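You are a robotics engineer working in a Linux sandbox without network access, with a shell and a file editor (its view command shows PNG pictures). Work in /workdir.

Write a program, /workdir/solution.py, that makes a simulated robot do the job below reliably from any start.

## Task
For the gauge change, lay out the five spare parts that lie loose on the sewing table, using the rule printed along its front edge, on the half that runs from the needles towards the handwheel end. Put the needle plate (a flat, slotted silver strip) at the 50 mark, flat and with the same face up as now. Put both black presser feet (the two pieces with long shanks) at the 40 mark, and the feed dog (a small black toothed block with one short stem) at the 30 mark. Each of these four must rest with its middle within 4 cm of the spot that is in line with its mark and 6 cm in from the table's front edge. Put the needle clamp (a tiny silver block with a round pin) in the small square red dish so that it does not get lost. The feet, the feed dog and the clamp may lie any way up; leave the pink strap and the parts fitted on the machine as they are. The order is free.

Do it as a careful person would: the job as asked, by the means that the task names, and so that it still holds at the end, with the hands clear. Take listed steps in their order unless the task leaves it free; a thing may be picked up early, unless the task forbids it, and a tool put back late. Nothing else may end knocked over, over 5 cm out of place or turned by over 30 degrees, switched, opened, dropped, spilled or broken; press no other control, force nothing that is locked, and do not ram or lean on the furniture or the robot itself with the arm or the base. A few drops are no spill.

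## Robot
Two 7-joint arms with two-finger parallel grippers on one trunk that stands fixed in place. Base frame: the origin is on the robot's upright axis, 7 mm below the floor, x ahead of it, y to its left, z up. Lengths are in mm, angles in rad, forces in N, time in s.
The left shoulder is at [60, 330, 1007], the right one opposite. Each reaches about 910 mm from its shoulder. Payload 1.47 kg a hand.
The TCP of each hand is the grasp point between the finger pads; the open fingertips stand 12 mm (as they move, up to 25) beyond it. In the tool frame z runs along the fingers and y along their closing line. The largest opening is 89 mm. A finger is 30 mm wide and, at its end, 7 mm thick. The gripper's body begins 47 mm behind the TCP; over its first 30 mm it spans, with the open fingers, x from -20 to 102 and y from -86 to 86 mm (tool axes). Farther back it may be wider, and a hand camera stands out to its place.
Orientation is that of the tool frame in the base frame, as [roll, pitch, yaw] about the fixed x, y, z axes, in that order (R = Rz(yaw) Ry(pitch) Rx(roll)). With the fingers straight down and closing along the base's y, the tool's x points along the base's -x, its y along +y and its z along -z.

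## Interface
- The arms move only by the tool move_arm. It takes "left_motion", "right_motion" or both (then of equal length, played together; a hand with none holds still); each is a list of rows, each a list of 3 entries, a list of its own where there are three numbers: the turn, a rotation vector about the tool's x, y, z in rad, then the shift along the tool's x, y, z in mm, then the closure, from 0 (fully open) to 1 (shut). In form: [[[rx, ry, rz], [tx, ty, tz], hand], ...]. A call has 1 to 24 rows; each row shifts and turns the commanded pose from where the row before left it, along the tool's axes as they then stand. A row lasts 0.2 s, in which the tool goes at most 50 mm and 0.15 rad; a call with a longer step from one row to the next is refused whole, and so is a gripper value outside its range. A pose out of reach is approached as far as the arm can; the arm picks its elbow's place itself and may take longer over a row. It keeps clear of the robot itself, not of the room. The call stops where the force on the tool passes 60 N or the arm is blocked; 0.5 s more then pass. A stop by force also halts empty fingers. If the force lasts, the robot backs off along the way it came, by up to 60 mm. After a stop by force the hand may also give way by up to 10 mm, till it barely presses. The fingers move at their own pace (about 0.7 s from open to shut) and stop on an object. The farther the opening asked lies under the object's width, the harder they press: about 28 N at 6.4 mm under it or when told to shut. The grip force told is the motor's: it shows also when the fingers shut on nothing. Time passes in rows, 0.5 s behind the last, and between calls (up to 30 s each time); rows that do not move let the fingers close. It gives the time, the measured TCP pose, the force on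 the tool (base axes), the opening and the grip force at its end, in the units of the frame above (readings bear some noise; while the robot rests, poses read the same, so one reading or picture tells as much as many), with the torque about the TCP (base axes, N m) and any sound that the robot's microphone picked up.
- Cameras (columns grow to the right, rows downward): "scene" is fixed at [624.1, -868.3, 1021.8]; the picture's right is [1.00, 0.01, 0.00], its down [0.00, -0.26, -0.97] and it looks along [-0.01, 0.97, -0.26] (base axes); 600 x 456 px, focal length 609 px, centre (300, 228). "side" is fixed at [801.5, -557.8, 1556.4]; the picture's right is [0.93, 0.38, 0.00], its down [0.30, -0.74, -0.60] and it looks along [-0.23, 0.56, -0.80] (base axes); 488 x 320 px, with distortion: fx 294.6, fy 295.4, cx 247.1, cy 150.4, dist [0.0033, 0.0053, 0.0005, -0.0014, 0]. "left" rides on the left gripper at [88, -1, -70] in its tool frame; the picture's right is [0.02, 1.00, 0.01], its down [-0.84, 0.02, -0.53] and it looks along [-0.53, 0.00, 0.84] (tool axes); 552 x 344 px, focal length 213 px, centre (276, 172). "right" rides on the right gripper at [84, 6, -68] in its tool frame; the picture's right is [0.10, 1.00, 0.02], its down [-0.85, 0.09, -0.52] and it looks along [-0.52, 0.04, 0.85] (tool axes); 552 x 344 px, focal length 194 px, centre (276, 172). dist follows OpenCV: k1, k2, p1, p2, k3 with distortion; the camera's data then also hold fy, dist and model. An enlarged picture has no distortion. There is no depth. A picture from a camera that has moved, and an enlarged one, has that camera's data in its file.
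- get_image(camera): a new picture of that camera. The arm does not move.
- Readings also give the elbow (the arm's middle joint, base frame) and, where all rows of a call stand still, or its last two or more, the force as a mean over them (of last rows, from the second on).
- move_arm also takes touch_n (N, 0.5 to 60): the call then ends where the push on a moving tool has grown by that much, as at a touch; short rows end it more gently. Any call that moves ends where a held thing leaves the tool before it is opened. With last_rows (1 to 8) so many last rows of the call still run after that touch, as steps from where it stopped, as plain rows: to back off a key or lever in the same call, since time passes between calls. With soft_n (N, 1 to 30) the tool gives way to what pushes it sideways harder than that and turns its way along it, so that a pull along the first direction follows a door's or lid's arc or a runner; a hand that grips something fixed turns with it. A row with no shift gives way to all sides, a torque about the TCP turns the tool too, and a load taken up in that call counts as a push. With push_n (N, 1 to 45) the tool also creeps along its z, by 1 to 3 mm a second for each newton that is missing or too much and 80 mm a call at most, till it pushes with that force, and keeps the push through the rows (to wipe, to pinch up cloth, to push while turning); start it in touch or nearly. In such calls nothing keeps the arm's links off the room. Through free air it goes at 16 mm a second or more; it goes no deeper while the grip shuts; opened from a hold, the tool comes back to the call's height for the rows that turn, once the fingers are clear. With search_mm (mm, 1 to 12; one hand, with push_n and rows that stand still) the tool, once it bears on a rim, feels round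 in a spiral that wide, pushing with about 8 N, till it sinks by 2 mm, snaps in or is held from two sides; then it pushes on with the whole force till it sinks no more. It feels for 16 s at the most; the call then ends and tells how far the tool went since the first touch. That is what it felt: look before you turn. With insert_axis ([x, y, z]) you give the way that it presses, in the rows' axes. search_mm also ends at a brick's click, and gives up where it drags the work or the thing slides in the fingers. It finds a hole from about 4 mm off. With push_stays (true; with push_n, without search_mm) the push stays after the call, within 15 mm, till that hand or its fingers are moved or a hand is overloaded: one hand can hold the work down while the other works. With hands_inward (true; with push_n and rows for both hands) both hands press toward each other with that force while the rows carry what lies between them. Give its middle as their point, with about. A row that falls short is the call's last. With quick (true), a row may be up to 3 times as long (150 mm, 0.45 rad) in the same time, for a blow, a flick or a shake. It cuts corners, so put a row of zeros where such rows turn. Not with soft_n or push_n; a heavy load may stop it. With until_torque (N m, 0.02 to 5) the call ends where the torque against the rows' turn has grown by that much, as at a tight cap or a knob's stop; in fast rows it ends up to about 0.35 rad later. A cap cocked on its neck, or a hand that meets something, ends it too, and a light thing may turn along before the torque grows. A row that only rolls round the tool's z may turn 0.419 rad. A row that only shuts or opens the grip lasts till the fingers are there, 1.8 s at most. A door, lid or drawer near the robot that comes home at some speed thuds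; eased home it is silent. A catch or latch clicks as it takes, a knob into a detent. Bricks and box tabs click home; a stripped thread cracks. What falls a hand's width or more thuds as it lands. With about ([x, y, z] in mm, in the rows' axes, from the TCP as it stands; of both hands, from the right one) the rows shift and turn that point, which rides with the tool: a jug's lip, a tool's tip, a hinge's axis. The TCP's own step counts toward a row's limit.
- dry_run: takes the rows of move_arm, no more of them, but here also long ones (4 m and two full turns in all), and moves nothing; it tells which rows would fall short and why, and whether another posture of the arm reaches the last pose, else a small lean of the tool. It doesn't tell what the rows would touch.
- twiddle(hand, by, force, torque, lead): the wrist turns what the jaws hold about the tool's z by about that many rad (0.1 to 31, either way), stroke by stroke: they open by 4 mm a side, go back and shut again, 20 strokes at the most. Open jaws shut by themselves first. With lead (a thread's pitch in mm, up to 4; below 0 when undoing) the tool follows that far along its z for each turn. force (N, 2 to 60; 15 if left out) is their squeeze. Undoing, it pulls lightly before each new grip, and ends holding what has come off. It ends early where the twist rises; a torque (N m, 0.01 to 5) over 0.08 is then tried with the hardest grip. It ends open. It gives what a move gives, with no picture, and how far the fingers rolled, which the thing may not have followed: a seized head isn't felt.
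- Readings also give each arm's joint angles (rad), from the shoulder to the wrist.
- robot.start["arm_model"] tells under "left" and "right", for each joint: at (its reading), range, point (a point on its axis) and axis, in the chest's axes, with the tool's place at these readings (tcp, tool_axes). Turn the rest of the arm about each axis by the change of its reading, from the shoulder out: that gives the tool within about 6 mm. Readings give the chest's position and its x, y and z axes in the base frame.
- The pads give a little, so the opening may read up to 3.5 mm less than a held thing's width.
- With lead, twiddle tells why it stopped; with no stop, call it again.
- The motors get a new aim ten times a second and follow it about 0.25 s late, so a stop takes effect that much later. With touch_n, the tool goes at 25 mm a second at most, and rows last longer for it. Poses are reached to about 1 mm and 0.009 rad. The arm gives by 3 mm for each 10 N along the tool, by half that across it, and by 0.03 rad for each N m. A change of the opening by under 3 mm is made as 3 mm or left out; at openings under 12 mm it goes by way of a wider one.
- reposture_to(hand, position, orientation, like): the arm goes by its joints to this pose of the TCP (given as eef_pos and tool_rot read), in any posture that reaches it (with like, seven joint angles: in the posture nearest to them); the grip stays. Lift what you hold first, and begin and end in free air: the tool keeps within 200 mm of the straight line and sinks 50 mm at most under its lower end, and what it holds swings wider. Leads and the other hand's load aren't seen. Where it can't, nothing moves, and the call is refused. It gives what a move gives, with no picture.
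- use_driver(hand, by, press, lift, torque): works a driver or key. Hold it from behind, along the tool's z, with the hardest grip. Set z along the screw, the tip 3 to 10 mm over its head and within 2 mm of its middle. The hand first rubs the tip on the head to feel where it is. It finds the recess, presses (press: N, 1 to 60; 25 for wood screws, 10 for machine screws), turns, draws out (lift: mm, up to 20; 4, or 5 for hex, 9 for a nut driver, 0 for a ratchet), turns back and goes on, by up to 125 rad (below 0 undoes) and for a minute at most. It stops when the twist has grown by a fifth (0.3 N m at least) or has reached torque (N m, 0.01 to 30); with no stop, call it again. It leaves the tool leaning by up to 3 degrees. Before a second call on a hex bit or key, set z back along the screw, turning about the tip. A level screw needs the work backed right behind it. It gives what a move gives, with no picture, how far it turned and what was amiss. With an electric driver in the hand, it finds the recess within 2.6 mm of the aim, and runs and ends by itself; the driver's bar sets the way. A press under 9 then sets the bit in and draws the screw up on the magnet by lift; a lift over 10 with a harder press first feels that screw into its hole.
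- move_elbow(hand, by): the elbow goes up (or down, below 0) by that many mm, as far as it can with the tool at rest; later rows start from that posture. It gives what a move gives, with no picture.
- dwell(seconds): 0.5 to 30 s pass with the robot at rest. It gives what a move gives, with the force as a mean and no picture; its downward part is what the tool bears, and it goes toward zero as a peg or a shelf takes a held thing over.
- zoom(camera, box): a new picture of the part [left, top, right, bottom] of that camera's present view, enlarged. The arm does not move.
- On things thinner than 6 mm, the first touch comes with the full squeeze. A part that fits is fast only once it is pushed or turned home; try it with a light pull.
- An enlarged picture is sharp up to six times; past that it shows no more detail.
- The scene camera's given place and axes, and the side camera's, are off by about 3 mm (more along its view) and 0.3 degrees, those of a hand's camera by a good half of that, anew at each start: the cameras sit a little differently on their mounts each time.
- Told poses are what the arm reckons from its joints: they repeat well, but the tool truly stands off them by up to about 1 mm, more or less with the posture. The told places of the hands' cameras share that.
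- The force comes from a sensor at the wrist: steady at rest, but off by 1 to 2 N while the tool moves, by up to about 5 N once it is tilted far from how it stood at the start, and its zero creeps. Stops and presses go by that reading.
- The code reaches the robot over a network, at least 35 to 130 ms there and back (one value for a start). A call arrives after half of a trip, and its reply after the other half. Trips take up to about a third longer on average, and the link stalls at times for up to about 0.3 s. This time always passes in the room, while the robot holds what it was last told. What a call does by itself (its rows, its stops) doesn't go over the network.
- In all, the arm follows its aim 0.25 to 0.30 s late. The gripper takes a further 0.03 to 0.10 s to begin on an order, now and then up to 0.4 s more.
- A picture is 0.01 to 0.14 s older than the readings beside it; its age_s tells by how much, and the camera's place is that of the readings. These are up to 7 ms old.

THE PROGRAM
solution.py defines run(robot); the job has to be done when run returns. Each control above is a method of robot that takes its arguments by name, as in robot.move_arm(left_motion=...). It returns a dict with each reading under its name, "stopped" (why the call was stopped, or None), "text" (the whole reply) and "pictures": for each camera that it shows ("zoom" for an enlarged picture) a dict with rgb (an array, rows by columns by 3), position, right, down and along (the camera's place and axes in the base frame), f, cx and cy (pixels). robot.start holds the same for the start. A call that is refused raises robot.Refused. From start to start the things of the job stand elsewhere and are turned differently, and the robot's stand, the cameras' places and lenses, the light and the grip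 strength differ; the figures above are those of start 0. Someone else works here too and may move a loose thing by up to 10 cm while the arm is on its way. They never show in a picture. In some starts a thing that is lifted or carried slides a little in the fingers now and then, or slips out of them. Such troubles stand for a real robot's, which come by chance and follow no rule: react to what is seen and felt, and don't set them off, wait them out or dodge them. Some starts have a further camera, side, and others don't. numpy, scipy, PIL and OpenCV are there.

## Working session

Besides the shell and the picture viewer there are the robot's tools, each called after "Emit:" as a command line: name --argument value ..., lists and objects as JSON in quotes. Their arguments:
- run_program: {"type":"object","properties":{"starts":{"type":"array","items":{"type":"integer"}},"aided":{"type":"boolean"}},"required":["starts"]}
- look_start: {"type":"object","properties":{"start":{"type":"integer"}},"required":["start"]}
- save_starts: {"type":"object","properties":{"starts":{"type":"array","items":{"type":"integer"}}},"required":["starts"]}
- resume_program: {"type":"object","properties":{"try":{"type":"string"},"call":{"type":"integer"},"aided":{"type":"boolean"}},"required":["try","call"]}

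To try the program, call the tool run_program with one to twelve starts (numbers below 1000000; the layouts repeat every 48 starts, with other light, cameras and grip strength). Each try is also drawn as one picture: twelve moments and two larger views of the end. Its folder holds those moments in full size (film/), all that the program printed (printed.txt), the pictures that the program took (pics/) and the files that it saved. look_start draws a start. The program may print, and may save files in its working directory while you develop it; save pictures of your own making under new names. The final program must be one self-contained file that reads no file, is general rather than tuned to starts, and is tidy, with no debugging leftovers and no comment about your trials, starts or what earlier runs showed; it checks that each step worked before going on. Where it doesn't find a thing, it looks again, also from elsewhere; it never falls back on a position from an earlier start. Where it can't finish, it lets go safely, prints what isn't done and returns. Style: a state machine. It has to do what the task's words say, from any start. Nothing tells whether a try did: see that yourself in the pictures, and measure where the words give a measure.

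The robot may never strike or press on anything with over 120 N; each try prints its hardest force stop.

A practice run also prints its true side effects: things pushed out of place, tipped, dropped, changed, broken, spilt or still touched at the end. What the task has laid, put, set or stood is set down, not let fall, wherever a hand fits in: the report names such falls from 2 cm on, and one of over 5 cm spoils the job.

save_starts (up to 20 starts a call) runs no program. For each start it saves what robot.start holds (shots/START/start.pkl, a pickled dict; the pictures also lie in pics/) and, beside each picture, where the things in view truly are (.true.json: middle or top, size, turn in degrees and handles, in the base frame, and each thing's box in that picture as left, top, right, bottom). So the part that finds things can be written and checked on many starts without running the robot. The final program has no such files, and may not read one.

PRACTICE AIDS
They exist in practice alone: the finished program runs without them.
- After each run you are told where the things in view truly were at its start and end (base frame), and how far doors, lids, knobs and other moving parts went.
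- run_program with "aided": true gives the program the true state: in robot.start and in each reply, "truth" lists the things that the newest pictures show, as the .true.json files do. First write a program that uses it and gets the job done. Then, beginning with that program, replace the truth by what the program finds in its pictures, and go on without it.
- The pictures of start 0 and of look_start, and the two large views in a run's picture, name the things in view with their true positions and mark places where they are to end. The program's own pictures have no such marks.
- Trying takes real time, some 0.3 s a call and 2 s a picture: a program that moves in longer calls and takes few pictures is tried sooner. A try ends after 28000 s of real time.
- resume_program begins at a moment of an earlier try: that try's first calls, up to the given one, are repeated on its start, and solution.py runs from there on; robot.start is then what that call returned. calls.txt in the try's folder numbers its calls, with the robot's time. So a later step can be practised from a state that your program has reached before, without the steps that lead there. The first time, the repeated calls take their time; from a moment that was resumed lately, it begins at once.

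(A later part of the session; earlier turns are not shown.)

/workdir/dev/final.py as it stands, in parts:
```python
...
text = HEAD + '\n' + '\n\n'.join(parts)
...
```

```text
truly, at the start (base frame, mm): three eighths needle plate middle [722.0, -88.0, 789.0], turned -5.0 degrees; 50 cm mark of the table rule top [670.0, -385.0, 787.0], turned -91.0 degrees; three eighths outer presser foot middle [722.0, -19.0, 796.0], turned -89.0 degrees; 40 cm mark of the table rule top [672.0, -281.0, 787.0], turned -91.0 degrees; three eighths inner presser foot middle [700.0, -18.0, 803.0], turned -92.0 degrees; three eighths feed dog middle [692.0, 57.0, 792.0], turned -84.0 degrees; 30 cm mark of the table rule top [674.0, -176.0, 787.0], turned -91.0 degrees; three eighths needle clamp middle [724.0, 90.0, 791.0], turned -25.0 degrees; screw dish top [873.0, 389.0, 792.0], turned 13.0 degrees; thread take-up link middle [795.0, 109.0, 983.0], turned to 0.0 degrees (shut 0.0, open 52.0); right tension knob middle [774.0, 123.0, 913.0], turned to 0.0 degrees (shut -120.0, open 120.0); left tension knob middle [774.0, 161.0, 904.0], turned to 0.0 degrees (shut -120.0, open 120.0); stitch key middle [782.0, 73.0, 927.0], slid to -0.0 (shut 0.0, open 3.0); lamp key middle [782.0, 51.0, 927.0], slid to -0.0 (shut 0.0, open 3.0); bobbin winder lever middle [828.0, -237.0, 1024.0], turned to 0.0 degrees (shut 0.0, open 25.0); three eighths presser foot sole middle [696.0, -18.0, 801.0], turned to 27.0 degrees (shut -4.0, open 27.0)
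truly, at the end (base frame, mm): three eighths needle plate middle [671.0, -385.0, 789.0], turned -16.0 degrees; 50 cm mark of the table rule top [670.0, -385.0, 787.0], turned -91.0 degrees; three eighths outer presser foot middle [679.0, -299.0, 796.0], turned -91.0 degrees; 40 cm mark of the table rule top [672.0, -281.0, 787.0], turned -91.0 degrees; three eighths inner presser foot middle [673.0, -256.0, 795.0], turned 172.0 degrees; three eighths feed dog middle [676.0, -174.0, 792.0], turned -99.0 degrees; 30 cm mark of the table rule top [674.0, -176.0, 787.0], turned -91.0 degrees; three eighths needle clamp middle [872.0, 390.0, 795.0], turned -46.0 degrees; screw dish top [872.0, 391.0, 792.0], turned 13.0 degrees; three eighths presser foot sole middle [653.0, -296.0, 801.0], turned to 27.0 degrees (shut -4.0, open 27.0); handwheel middle [830.0, -316.0, 954.0], turned to 0.0 degrees (shut 0.0, open 360.0); reverse lever middle [780.0, -268.0, 859.0], turned to -0.0 degrees (shut 0.0, open 24.0); power switch middle [826.0, -517.0, 828.0], turned to -13.0 degrees (shut -13.0, open 13.0); speed knob middle [821.0, -450.0, 812.0], turned to 0.0 degrees (shut -70.0, open 70.0)
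truly, parts that move: thread take-up link turns from 0 (shut) to 52 (open) degrees: 0 at the start, 0 to 0 on the way, 0 at the end; right tension knob turns from -120 (shut) to 120 (open) degrees: 0 at the start, 0 to 0 on the way, 0 at the end; left tension knob turns from -120 (shut) to 120 (open) degrees: 0 at the start, 0 to 0 on the way, 0 at the end; stitch key slides from 0 (shut) to 3 (open) mm: -0 at the start, -0 to -0 on the way, -0 at the end; lamp key slides from 0 (shut) to 3 (open) mm: -0 at the start, -0 to -0 on the way, -0 at the end; bobbin winder lever turns from 0 (shut) to 25 (open) degrees: 0 at the start, 0 to 0 on the way, 0 at the end; three eighths presser foot sole turns from -4 (shut) to 27 (open) degrees: 27 at the start, 27 to 27 on the way, 27 at the end; winder spindle turns from 0 (shut) to 360 (open) degrees: 0 at the start, 0 to 0 on the way, 0 at the end
All five parts are laid out.

start 800041: the program ran to its end; ended at 338 s after 159 calls; force stops 0; side effects: none; picture: runs/027_start800041/film.png
truly, at the start (base frame, mm): three eighths needle plate middle [627.0, -30.0, 707.0], turned 11.0 degrees; 50 cm mark of the table rule top [663.0, -291.0, 706.0], turned -90.0 degrees; three eighths outer presser foot middle [704.0, 35.0, 713.0], turned -88.0 degrees; 40 cm mark of the table rule top [663.0, -198.0, 706.0], turned -90.0 degrees; three eighths inner presser foot middle [685.0, 35.0, 720.0], turned -92.0 degrees; three eighths feed dog middle [676.0, 102.0, 710.0], turned -83.0 degrees; 30 cm mark of the table rule top [663.0, -105.0, 706.0], turned -90.0 degrees; three eighths needle clamp middle [704.0, 132.0, 709.0], turned -24.0 degrees; screw dish top [798.0, 329.0, 710.0], turned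 166.0 degrees; left tension knob middle [748.0, 196.0, 810.0], turned to 0.0 degrees (shut -120.0, open 120.0); right tension knob middle [748.0, 162.0, 817.0], turned to 0.0 degrees (shut -120.0, open 120.0); thread take-up link middle [766.0, 150.0, 880.0], turned to 0.0 degrees (shut 0.0, open 52.0); stitch key middle [756.0, 118.0, 830.0], slid to -0.0 (shut 0.0, open 3.0); lamp key middle [756.0, 98.0, 830.0], slid to -0.0 (shut 0.0, open 3.0); quarter inch needle clamp middle [795.0, 174.0, 768.0], turned -90.0 degrees; presser bar middle [812.0, 174.0, 769.0], slid to 2.6 (shut 0.0, open 15.0)
truly, at the end (base frame, mm): three eighths needle plate middle [663.0, -290.0, 707.0], turned 11.0 degrees; 50 cm mark of the table rule top [663.0, -291.0, 706.0], turned -90.0 degrees; three eighths outer presser foot middle [668.0, -216.0, 713.0], turned -79.0 degrees; 40 cm mark of the table rule top [663.0, -198.0, 706.0], turned -90.0 degrees; three eighths inner presser foot middle [664.0, -177.0, 713.0], turned -164.0 degrees; three eighths feed dog middle [664.0, -103.0, 710.0], turned -90.0 degrees; 30 cm mark of the table rule top [663.0, -105.0, 706.0], turned -90.0 degrees; three eighths needle clamp middle [798.0, 329.0, 713.0], turned -35.0 degrees; screw dish top [798.0, 329.0, 710.0], turned 166.0 degrees; three eighths presser foot sole middle [644.0, -219.0, 718.0], turned to 26.4 degrees (shut -4.0, open 27.0); left tension knob middle [748.0, 196.0, 810.0], turned to 0.0 degrees (shut -120.0, open 120.0); speed knob middle [798.0, -347.0, 728.0], turned to 0.0 degrees (shut -70.0, open 70.0)
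truly, parts that move: left tension knob turns from -120 (shut) to 120 (open) degrees: 0 at the start, 0 to 0 on the way, 0 at the end; right tension knob turns from -120 (shut) to 120 (open) degrees: 0 at the start, 0 to 0 on the way, 0 at the end; thread take-up link turns from 0 (shut) to 52 (open) degrees: 0 at the start, 0 to 0 on the way, 0 at the end; stitch key slides from 0 (shut) to 3 (open) mm: -0 at the start, -0 to -0 on the way, -0 at the end; lamp key slides from 0 (shut) to 3 (open) mm: -0 at the start, -0 to -0 on the way, -0 at the end; presser bar slides from 0 (shut) to 15 (open) mm: 2.6 at the start, 2.6 to 2.6 on the way, 2.6 at the end; bobbin winder lever turns from 0 (shut) to 25 (open) degrees: 0 at the start, 0 to 0 on the way, 0 at the end; winder spindle turns from 0 (shut) to 360 (open) degrees: 0 at the start, 0 to 0 on the way, 0 at the end
All five parts are laid out.

start 900033: the program ran to its end; ended at 346 s after 157 calls; force stops 0; side effects: none; picture: runs/027_start900033/film.png
truly, at the start (base frame, mm): three eighths needle plate middle [686.0, -55.0, 732.0], turned 159.0 degrees; 50 cm mark of the table rule top [697.0, -325.0, 730.0], turned -93.0 degrees; three eighths outer presser foot middle [754.0, 11.0, 738.0], turned -91.0 degrees; 40 cm mark of the table rule top [701.0, -228.0, 730.0], turned -93.0 degrees; three eighths inner presser foot middle [735.0, 13.0, 745.0], turned -94.0 degrees; three eighths feed dog middle [729.0, 82.0, 734.0], turned -86.0 degrees; 30 cm mark of the table rule top [706.0, -132.0, 730.0], turned -93.0 degrees; three eighths needle clamp middle [760.0, 113.0, 733.0], turned -27.0 degrees; screw dish top [880.0, 342.0, 734.0], turned -160.0 degrees; right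 tension knob middle [806.0, 142.0, 846.0], turned to 0.0 degrees (shut -120.0, open 120.0); left tension knob middle [808.0, 177.0, 838.0], turned to 0.0 degrees (shut -120.0, open 120.0); thread take-up link middle [825.0, 128.0, 911.0], turned to 0.0 degrees (shut 0.0, open 52.0); bobbin winder lever middle [846.0, -192.0, 949.0], turned to 0.0 degrees (shut 0.0, open 25.0); stitch key middle [813.0, 95.0, 860.0], slid to -0.0 (shut 0.0, open 3.0); lamp key middle [812.0, 75.0, 860.0], slid to -0.0 (shut 0.0, open 3.0); winder spindle middle [851.0, -168.0, 947.0], turned to 0.0 degrees (shut 0.0, open 360.0)
truly, at the end (base frame, mm): three eighths needle plate middle [698.0, -325.0, 732.0], turned 158.0 degrees; 50 cm mark of the table rule top [697.0, -325.0, 730.0], turned -93.0 degrees; three eighths outer presser foot middle [706.0, -244.0, 738.0], turned -82.0 degrees; 40 cm mark of the table rule top [701.0, -228.0, 730.0], turned -93.0 degrees; three eighths inner presser foot middle [704.0, -206.0, 738.0], turned -180.0 degrees; three eighths feed dog middle [697.0, -107.0, 734.0], turned -123.0 degrees; 30 cm mark of the table rule top [706.0, -132.0, 730.0], turned -93.0 degrees; three eighths needle clamp middle [882.0, 340.0, 737.0], turned -36.0 degrees; screw dish top [882.0, 340.0, 734.0], turned -160.0 degrees; three eighths presser foot sole middle [682.0, -246.0, 743.0], turned to 27.0 degrees (shut -4.0, open 27.0)
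truly, parts that move: right tension knob turns from -120 (shut) to 120 (open) degrees: 0 at the start, 0 to 0 on the way, 0 at the end; left tension knob turns from -120 (shut) to 120 (open) degrees: 0 at the start, 0 to 0 on the way, 0 at the end; thread take-up link turns from 0 (shut) to 52 (open) degrees: 0 at the start, 0 to 0 on the way, 0 at the end; bobbin winder lever turns from 0 (shut) to 25 (open) degrees: 0 at the start, 0 to 0 on the way, 0 at the end; stitch key slides from 0 (shut) to 3 (open) mm: -0 at the start, -0 to -0 on the way, -0 at the end; lamp key slides from 0 (shut) to 3 (open) mm: -0 at the start, -0 to -0 on the way, -0 at the end; winder spindle turns from 0 (shut) to 360 (open) degrees: 0 at the start, 0 to 0 on the way, 0 at the end; reverse lever turns from 0 (shut) to 24 (open) degrees: -0 at the start, -0 to -0 on the way, -0 at the end
All five parts are laid out.

start 123456: the program ran to its end; ended at 320 s after 155 calls; force stops 0; side effects: none; picture: runs/027_start123456/film.png
truly, at the start (base frame, mm): three eighths needle plate middle [712.0, -92.0, 726.0], turned 81.0 degrees; 50 cm mark of the table rule top [689.0, -346.0, 724.0], turned -93.0 degrees; three eighths outer presser foot middle [748.0, -18.0, 732.0], turned -91.0 degrees; 40 cm mark of the table rule top [694.0, -252.0, 724.0], turned -93.0 degrees; three eighths inner presser foot middle [728.0, -16.0, 739.0], turned -95.0 degrees; three eighths feed dog middle [723.0, 52.0, 728.0], turned -86.0 degrees; 30 cm mark of the table rule top [699.0, -158.0, 724.0], turned -93.0 degrees; three eighths needle clamp middle [754.0, 81.0, 727.0], turned -27.0 degrees; screw dish top [730.0, 410.0, 728.0], turned -49.0 degrees;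 bobbin winder lever middle [836.0, -218.0, 938.0], turned to 0.0 degrees (shut 0.0, open 25.0); winder spindle middle [841.0, -193.0, 936.0], turned to 0.0 degrees (shut 0.0, open 360.0); stitch length dial middle [781.0, -155.0, 772.0], turned to 0.0 degrees (shut -192.0, open 135.0); three eighths presser foot sole middle [724.0, -15.0, 737.0], turned to 27.0 degrees (shut -4.0, open 27.0); reverse lever middle [792.0, -244.0, 789.0], turned to -0.0 degrees (shut 0.0, open 24.0); thread take-up link middle [818.0, 96.0, 901.0], turned to 0.0 degrees (shut 0.0, open 52.0); right tension knob middle [799.0, 110.0, 838.0], turned to 0.0 degrees (shut -120.0, open 120.0)
truly, at the end (base frame, mm): three eighths needle plate middle [690.0, -346.0, 726.0], turned 70.0 degrees; 50 cm mark of the table rule top [689.0, -346.0, 724.0], turned -93.0 degrees; three eighths outer presser foot middle [698.0, -270.0, 732.0], turned -83.0 degrees; 40 cm mark of the table rule top [694.0, -252.0, 724.0], turned -93.0 degrees; three eighths inner presser foot middle [698.0, -230.0, 732.0], turned 178.0 degrees; three eighths feed dog middle [699.0, -157.0, 728.0], turned -92.0 degrees; 30 cm mark of the table rule top [699.0, -158.0, 724.0], turned -93.0 degrees; three eighths needle clamp middle [731.0, 410.0, 731.0], turned -38.0 degrees; screw dish top [730.0, 410.0, 728.0], turned -49.0 degrees; screw dish middle [730.0, 410.0, 731.0], turned -49.0 degrees; three eighths presser foot sole middle [674.0, -271.0, 737.0], turned to 26.3 degrees (shut -4.0, open 27.0); power switch middle [825.0, -471.0, 761.0], turned to -13.0 degrees (shut -13.0, open 13.0)
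truly, parts that move: bobbin winder lever turns from 0 (shut) to 25 (open) degrees: 0 at the start, 0 to 0 on the way, 0 at the end; winder spindle turns from 0 (shut) to 360 (open) degrees: 0 at the start, 0 to 0 on the way, 0 at the end; stitch length dial turns from -192 (shut) to 135 (open) degrees: 0 at the start, 0 to 0 on the way, 0 at the end; three eighths presser foot sole turns from -4 (shut) to 27 (open) degrees: 27 at the start, 26.1 to 27 on the way, 26.3 at the end; reverse lever turns from 0 (shut) to 24 (open) degrees: -0 at the start, -0 to -0 on the way, -0 at the end; thread take-up link turns from 0 (shut) to 52 (open) degrees: 0 at the start, 0 to 0 on the way, 0 at the end; right tension knob turns from -120 (shut) to 120 (open) degrees: 0 at the start, 0 to 0 on the way, 0 at the end; handwheel turns from 0 (shut) to 360 (open) degrees: 0 at the start, 0 to 0 on the way, 0 at the end
All five parts are laid out.

start 654325: the program ran to its end; ended at 365 s after 174 calls; force stops 0; side effects: none; picture: runs/027_start654325/film.png
truly, at the start (base frame, mm): three eighths needle plate middle [661.0, -101.0, 711.0], turned 173.0 degrees; 50 cm mark of the table rule top [664.0, -347.0, 710.0], turned -93.0 degrees; three eighths outer presser foot middle [722.0, -24.0, 717.0], turned -91.0 degrees; 40 cm mark of the table rule top [669.0, -254.0, 710.0], turned -93.0 degrees; three eighths inner presser foot middle [703.0, -22.0, 724.0], turned -95.0 degrees; three eighths feed dog middle [697.0, 45.0, 714.0], turned -86.0 degrees; 30 cm mark of the table rule top [674.0, -161.0, 710.0], turned -93.0 degrees; three eighths needle clamp middle [727.0, 73.0, 713.0], turned -27.0 degrees; screw dish top [758.0,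 495.0, 713.0], turned 97.0 degrees; bobbin winder lever middle [809.0, -220.0, 920.0], turned to 0.0 degrees (shut 0.0, open 25.0); winder spindle middle [813.0, -196.0, 918.0], turned to 0.0 degrees (shut 0.0, open 360.0); handwheel middle [809.0, -291.0, 858.0], turned to 0.0 degrees (shut 0.0, open 360.0); reverse lever middle [766.0, -247.0, 773.0], turned to -0.0 degrees (shut 0.0, open 24.0); stitch length dial middle [755.0, -159.0, 757.0], turned to 0.0 degrees (shut -192.0, open 135.0); thread take-up link middle [790.0, 88.0, 884.0], turned to 0.0 degrees (shut 0.0, open 52.0); left tension knob middle [774.0, 135.0, 814.0], turned to 0.0 degrees (shut -120.0, open 120.0)
truly, at the end (base frame, mm): three eighths needle plate middle [665.0, -346.0, 711.0], turned 173.0 degrees; 50 cm mark of the table rule top [664.0, -347.0, 710.0], turned -93.0 degrees; three eighths outer presser foot middle [675.0, -274.0, 717.0], turned -94.0 degrees; 40 cm mark of the table rule top [669.0, -254.0, 710.0], turned -93.0 degrees; three eighths inner presser foot middle [671.0, -232.0, 717.0], turned 180.0 degrees; three eighths feed dog middle [664.0, -153.0, 714.0], turned -124.0 degrees; 30 cm mark of the table rule top [674.0, -161.0, 710.0], turned -93.0 degrees; three eighths needle clamp middle [759.0, 496.0, 716.0], turned -63.0 degrees; screw dish top [759.0, 495.0, 713.0], turned 97.0 degrees; three eighths presser foot sole middle [651.0, -271.0, 722.0], turned to 27.0 degrees (shut -4.0, open 27.0); screw dish middle [759.0, 495.0, 716.0], turned 97.0 degrees; power switch middle [798.0, -470.0, 746.0], turned to -13.0 degrees (shut -13.0, open 13.0); speed knob middle [796.0, -409.0, 732.0], turned to 0.0 degrees (shut -70.0, open 70.0); handwheel middle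 [809.0, -291.0, 858.0], turned to 0.0 degrees (shut 0.0, open 360.0); reverse lever middle [766.0, -247.0, 773.0], turned to -0.0 degrees (shut 0.0, open 24.0)
truly, parts that move: bobbin winder lever turns from 0 (shut) to 25 (open) degrees: 0 at the start, 0 to 0 on the way, 0 at the end; winder spindle turns from 0 (shut) to 360 (open) degrees: 0 at the start, 0 to 0 on the way, 0 at the end; handwheel turns from 0 (shut) to 360 (open) degrees: 0 at the start, 0 to 0 on the way, 0 at the end; reverse lever turns from 0 (shut) to 24 (open) degrees: -0 at the start, -0 to -0 on the way, -0 at the end; stitch length dial turns from -192 (shut) to 135 (open) degrees: 0 at the start, 0 to 0 on the way, 0 at the end; thread take-up link turns from 0 (shut) to 52 (open) degrees: 0 at the start, 0 to 0 on the way, 0 at the end; left tension knob turns from -120 (shut) to 120 (open) degrees: 0 at the start, 0 to 0 on the way, 0 at the end; three eighths presser foot sole turns from -4 (shut) to 27 (open) degrees: 27 at the start, 27 to 27 on the way, 27 at the end
The needle clamp didn't arrive (slipped); taking it up again.
All five parts are laid out.

start 777788: the program ran to its end; ended at 341 s after 155 calls; force stops 0; side effects: none; picture: runs/027_start777788/film.png
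truly, at the start (base frame, mm): three eighths needle plate middle [656.0, 3.0, 797.0], turned -143.0 degrees; 50 cm mark of the table rule top [680.0, -285.0, 796.0], turned -83.0 degrees; three eighths outer presser foot middle [682.0, 81.0, 804.0], turned -82.0 degrees; 40 cm mark of the table rule top [668.0, -182.0, 796.0], turned -83.0 degrees; three eighths inner presser foot middle [661.0, 79.0, 812.0], turned -85.0 degrees; three eighths feed dog middle [642.0, 152.0, 800.0], turned -77.0 degrees; 30 cm mark of the table rule top [656.0, -79.0, 796.0], turned -83.0 degrees; three eighths needle clamp middle [670.0, 189.0, 799.0], turned -17.0 degrees; screw dish top [599.0, 626.0, 800.0], turned 146.0 degrees; thread take-up link middle [736.0, 217.0, 990.0], turned to 0.0 degrees (shut 0.0, open 52.0); left tension knob middle [709.0, 265.0, 912.0], turned to 0.0 degrees (shut -120.0, open 120.0); right tension knob middle [714.0, 228.0, 920.0], turned to 0.0 degrees (shut -120.0, open 120.0); stitch key middle [729.0, 180.0, 935.0], slid to -0.0 (shut 0.0, open 3.0); lamp key middle [732.0, 158.0, 935.0], slid to -0.0 (shut 0.0, open 3.0); three eighths presser foot sole middle [656.0, 79.0, 810.0], turned to 27.0 degrees (shut -4.0, open 27.0); stitch length dial middle [744.0, -61.0, 848.0], turned to 0.0 degrees (shut -192.0, open 135.0)
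truly, at the end (base frame, mm): three eighths needle plate middle [682.0, -284.0, 797.0], turned -143.0 degrees; 50 cm mark of the table rule top [680.0, -285.0, 796.0], turned -83.0 degrees; three eighths outer presser foot middle [677.0, -200.0, 804.0], turned -84.0 degrees; 40 cm mark of the table rule top [668.0, -182.0, 796.0], turned -83.0 degrees; three eighths inner presser foot middle [667.0, -160.0, 804.0], turned 167.0 degrees; three eighths feed dog middle [651.0, -76.0, 800.0], turned -123.0 degrees; 30 cm mark of the table rule top [656.0, -79.0, 796.0], turned -83.0 degrees; three eighths needle clamp middle [599.0, 627.0, 803.0], turned -17.0 degrees; screw dish top [599.0, 626.0, 800.0], turned 146.0 degrees; screw dish middle [599.0, 626.0, 803.0], turned 146.0 degrees; left tension knob middle [709.0, 265.0, 912.0], turned to 0.0 degrees (shut -120.0, open 120.0); three eighths presser foot sole middle [651.0, -200.0, 810.0], turned to 26.6 degrees (shut -4.0, open 27.0); right tension knob middle [714.0, 228.0, 920.0], turned to 0.0 degrees (shut -120.0, open 120.0); thread take-up link middle [736.0, 217.0, 990.0], turned to 0.0 degrees (shut 0.0, open 52.0); denim strap middle [620.0, 261.0, 716.0], its own corners [[351.0, 291.0, 570.0], [364.0, 218.0, 570.0], [938.0, 233.0, 797.0], [933.0, 307.0, 797.0]], 77% lying open
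truly, parts that move: thread take-up link turns from 0 (shut) to 52 (open) degrees: 0 at the start, 0 to 0 on the way, 0 at the end; left tension knob turns from -120 (shut) to 120 (open) degrees: 0 at the start, 0 to 0 on the way, 0 at the end; right tension knob turns from -120 (shut) to 120 (open) degrees: 0 at the start, 0 to 0 on the way, 0 at the end; stitch key slides from 0 (shut) to 3 (open) mm: -0 at the start, -0 to -0 on the way, -0 at the end; lamp key slides from 0 (shut) to 3 (open) mm: -0 at the start, -0 to -0 on the way, -0 at the end; three eighths presser foot sole turns from -4 (shut) to 27 (open) degrees: 27 at the start, 26.5 to 27 on the way, 26.6 at the end; stitch length dial turns from -192 (shut) to 135 (open) degrees: 0 at the start, 0 to 0 on the way, 0 at the end; bobbin winder lever turns from 0 (shut) to 25 (open) degrees: 0 at the start, 0 to 0 on the way, 0 at the end
All five parts are laid out.
```

```bash
cd /workdir && md5sum solution.py dev/final_v3.py && ls runs | tail -15 && ls runs/027_start600030 && ls runs/027_start600030/pics | tail -20 && cat runs/027_start600030/printed.txt
```

```text
595119d06228e079b361a7e17d102e27  solution.py
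595119d06228e079b361a7e17d102e27  dev/final_v3.py
025_start47
026_start41
026_start94
027_start100001
027_start123456
027_start200009
027_start300046
027_start400003
027_start500011
027_start600030
027_start654325
027_start700006
027_start777788
027_start800041
027_start900033
calls.txt
film
film.png
pics
printed.txt
solution.py
150_zoom.json
150_zoom.png
152_zoom.json
152_zoom.png
155_zoom.json
155_zoom.png
163_zoom.json
163_zoom.png
168_zoom.json
168_zoom.png
170_zoom.json
170_zoom.png
173_zoom.json
173_zoom.png
175_zoom.json
175_zoom.png
178_zoom.json
178_zoom.png
180_zoom.json
180_zoom.png
All five parts are laid out.
```

```bash
cd /workdir && python3 - <<'E'
from glob import glob
from PIL import Image
z=sorted(glob('runs/027_start600030/pics/*_zoom.png'))
print(len(z), z[-6:])
ims=[Image.open(p).convert('RGB') for p in z[-4:]]
print([i.size for i in ims])
w=max(i.width for i in ims);h=max(i.height for i in ims)
M=Image.new('RGB',(2*w,2*h))
for k,i in enumerate(ims): M.paste(i,((k%2)*w,(k//2)*h))
M.save('/tmp/check_600030.png');print(M.size)
E
```

```text
43 ['runs/027_start600030/pics/168_zoom.png', 'runs/027_start600030/pics/170_zoom.png', 'runs/027_start600030/pics/173_zoom.png', 'runs/027_start600030/pics/175_zoom.png', 'runs/027_start600030/pics/178_zoom.png', 'runs/027_start600030/pics/180_zoom.png']
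[(552, 344), (552, 344), (552, 344), (552, 344)]
(1104, 688)
```

View /tmp/check_600030.png

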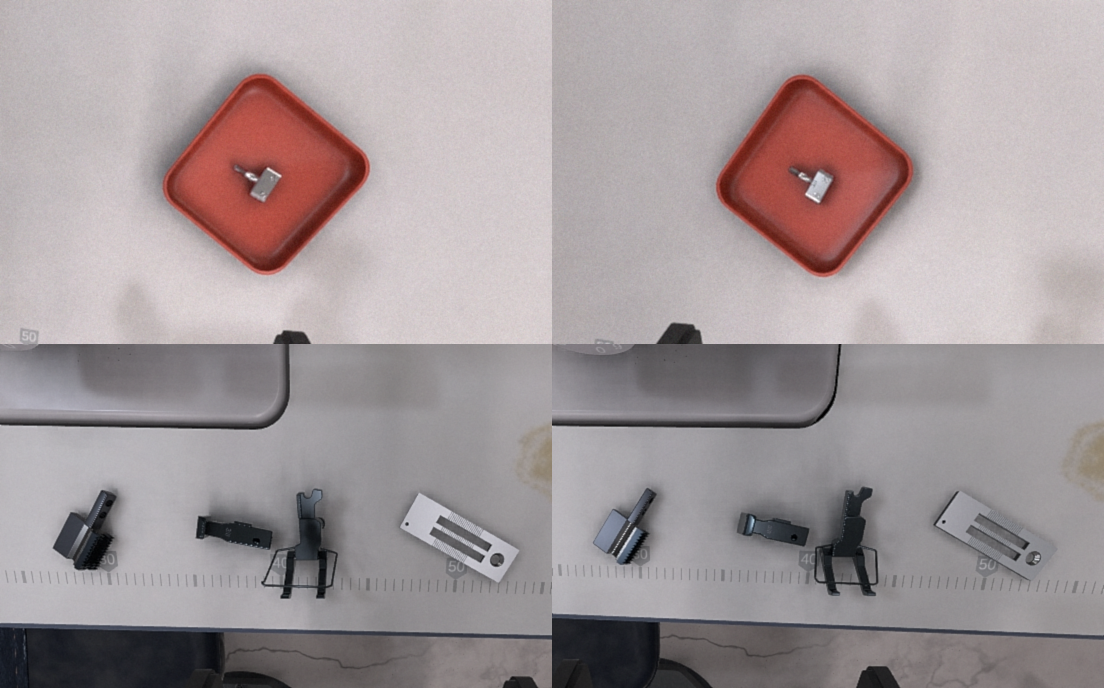

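```bash
cd /workdir && python3 - <<'E'
from glob import glob
from PIL import Image, ImageDraw
runs=sorted(glob('runs/027_start*'))
M=Image.new('RGB',(3*552,4*344))
for k,r in enumerate(runs):
    z=sorted(glob(r+'/pics/*_zoom.png'))
    i=Image.open(z[-2]).convert('RGB').resize((552,344))
    ImageDraw.Draw(i).text((5,5),r.split('start')[1],fill=(255,0,0))
    M.paste(i,((k%3)*552,(k//3)*344))
M.save('/tmp/check_all.png')
E
for r in runs/027_start*; do cmp -s $r/solution.py solution.py && echo "$r same $(cat $r/printed.txt)"; done
```

```text
runs/027_start100001 same All five parts are laid out.
runs/027_start123456 same All five parts are laid out.
runs/027_start200009 same The needle plate didn't arrive (slipped); taking it up again.
The needle plate didn't arrive (slipped); taking it up again.
All five parts are laid out.
runs/027_start300046 same All five parts are laid out.
runs/027_start400003 same All five parts are laid out.
runs/027_start500011 same All five parts are laid out.
runs/027_start600030 same All five parts are laid out.
runs/027_start654325 same The needle clamp didn't arrive (slipped); taking it up again.
All five parts are laid out.
runs/027_start700006 same All five parts are laid out.
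runs/027_start777788 same All five parts are laid out.
runs/027_start800041 same All five parts are laid out.
runs/027_start900033 same All five parts are laid out.
```

View /tmp/check_all.png

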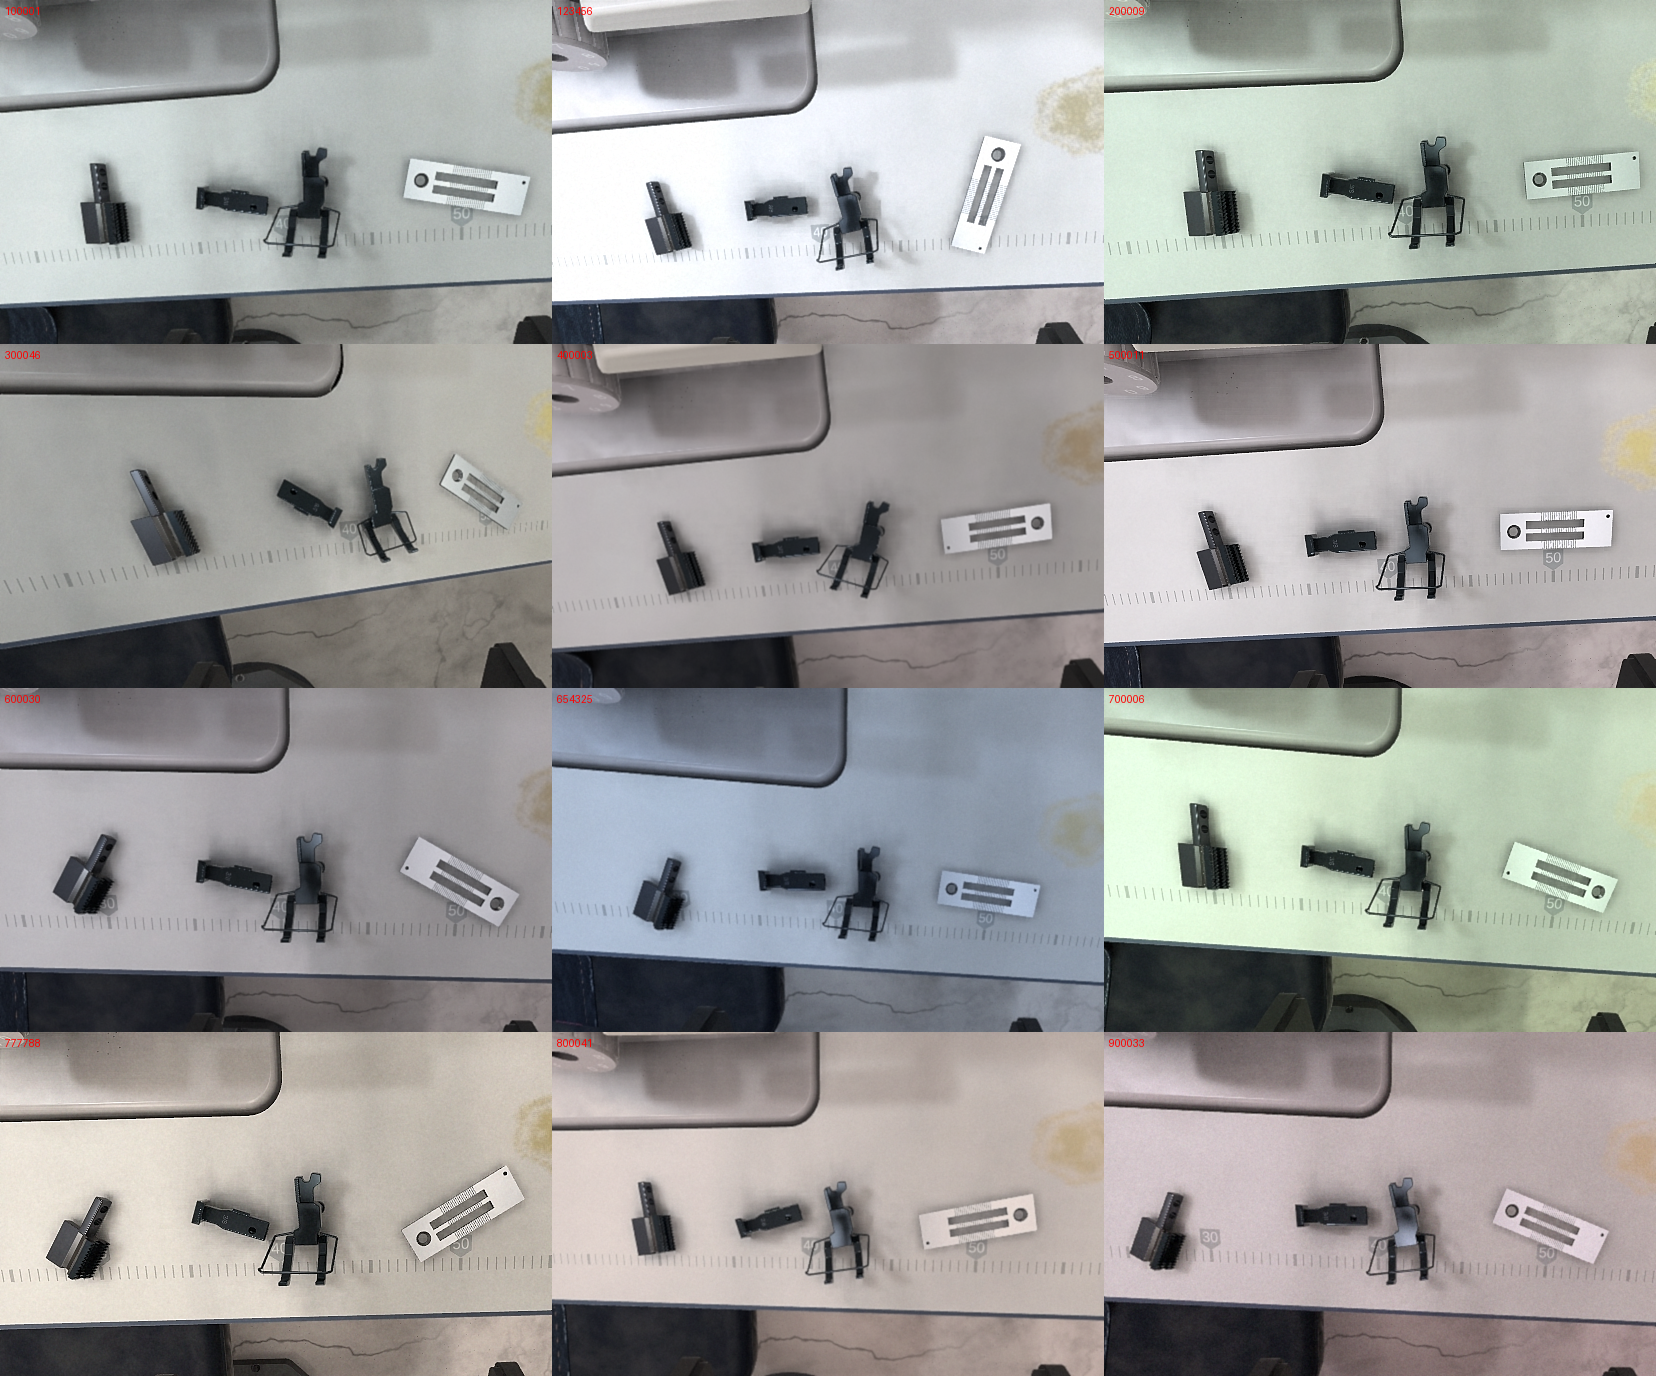

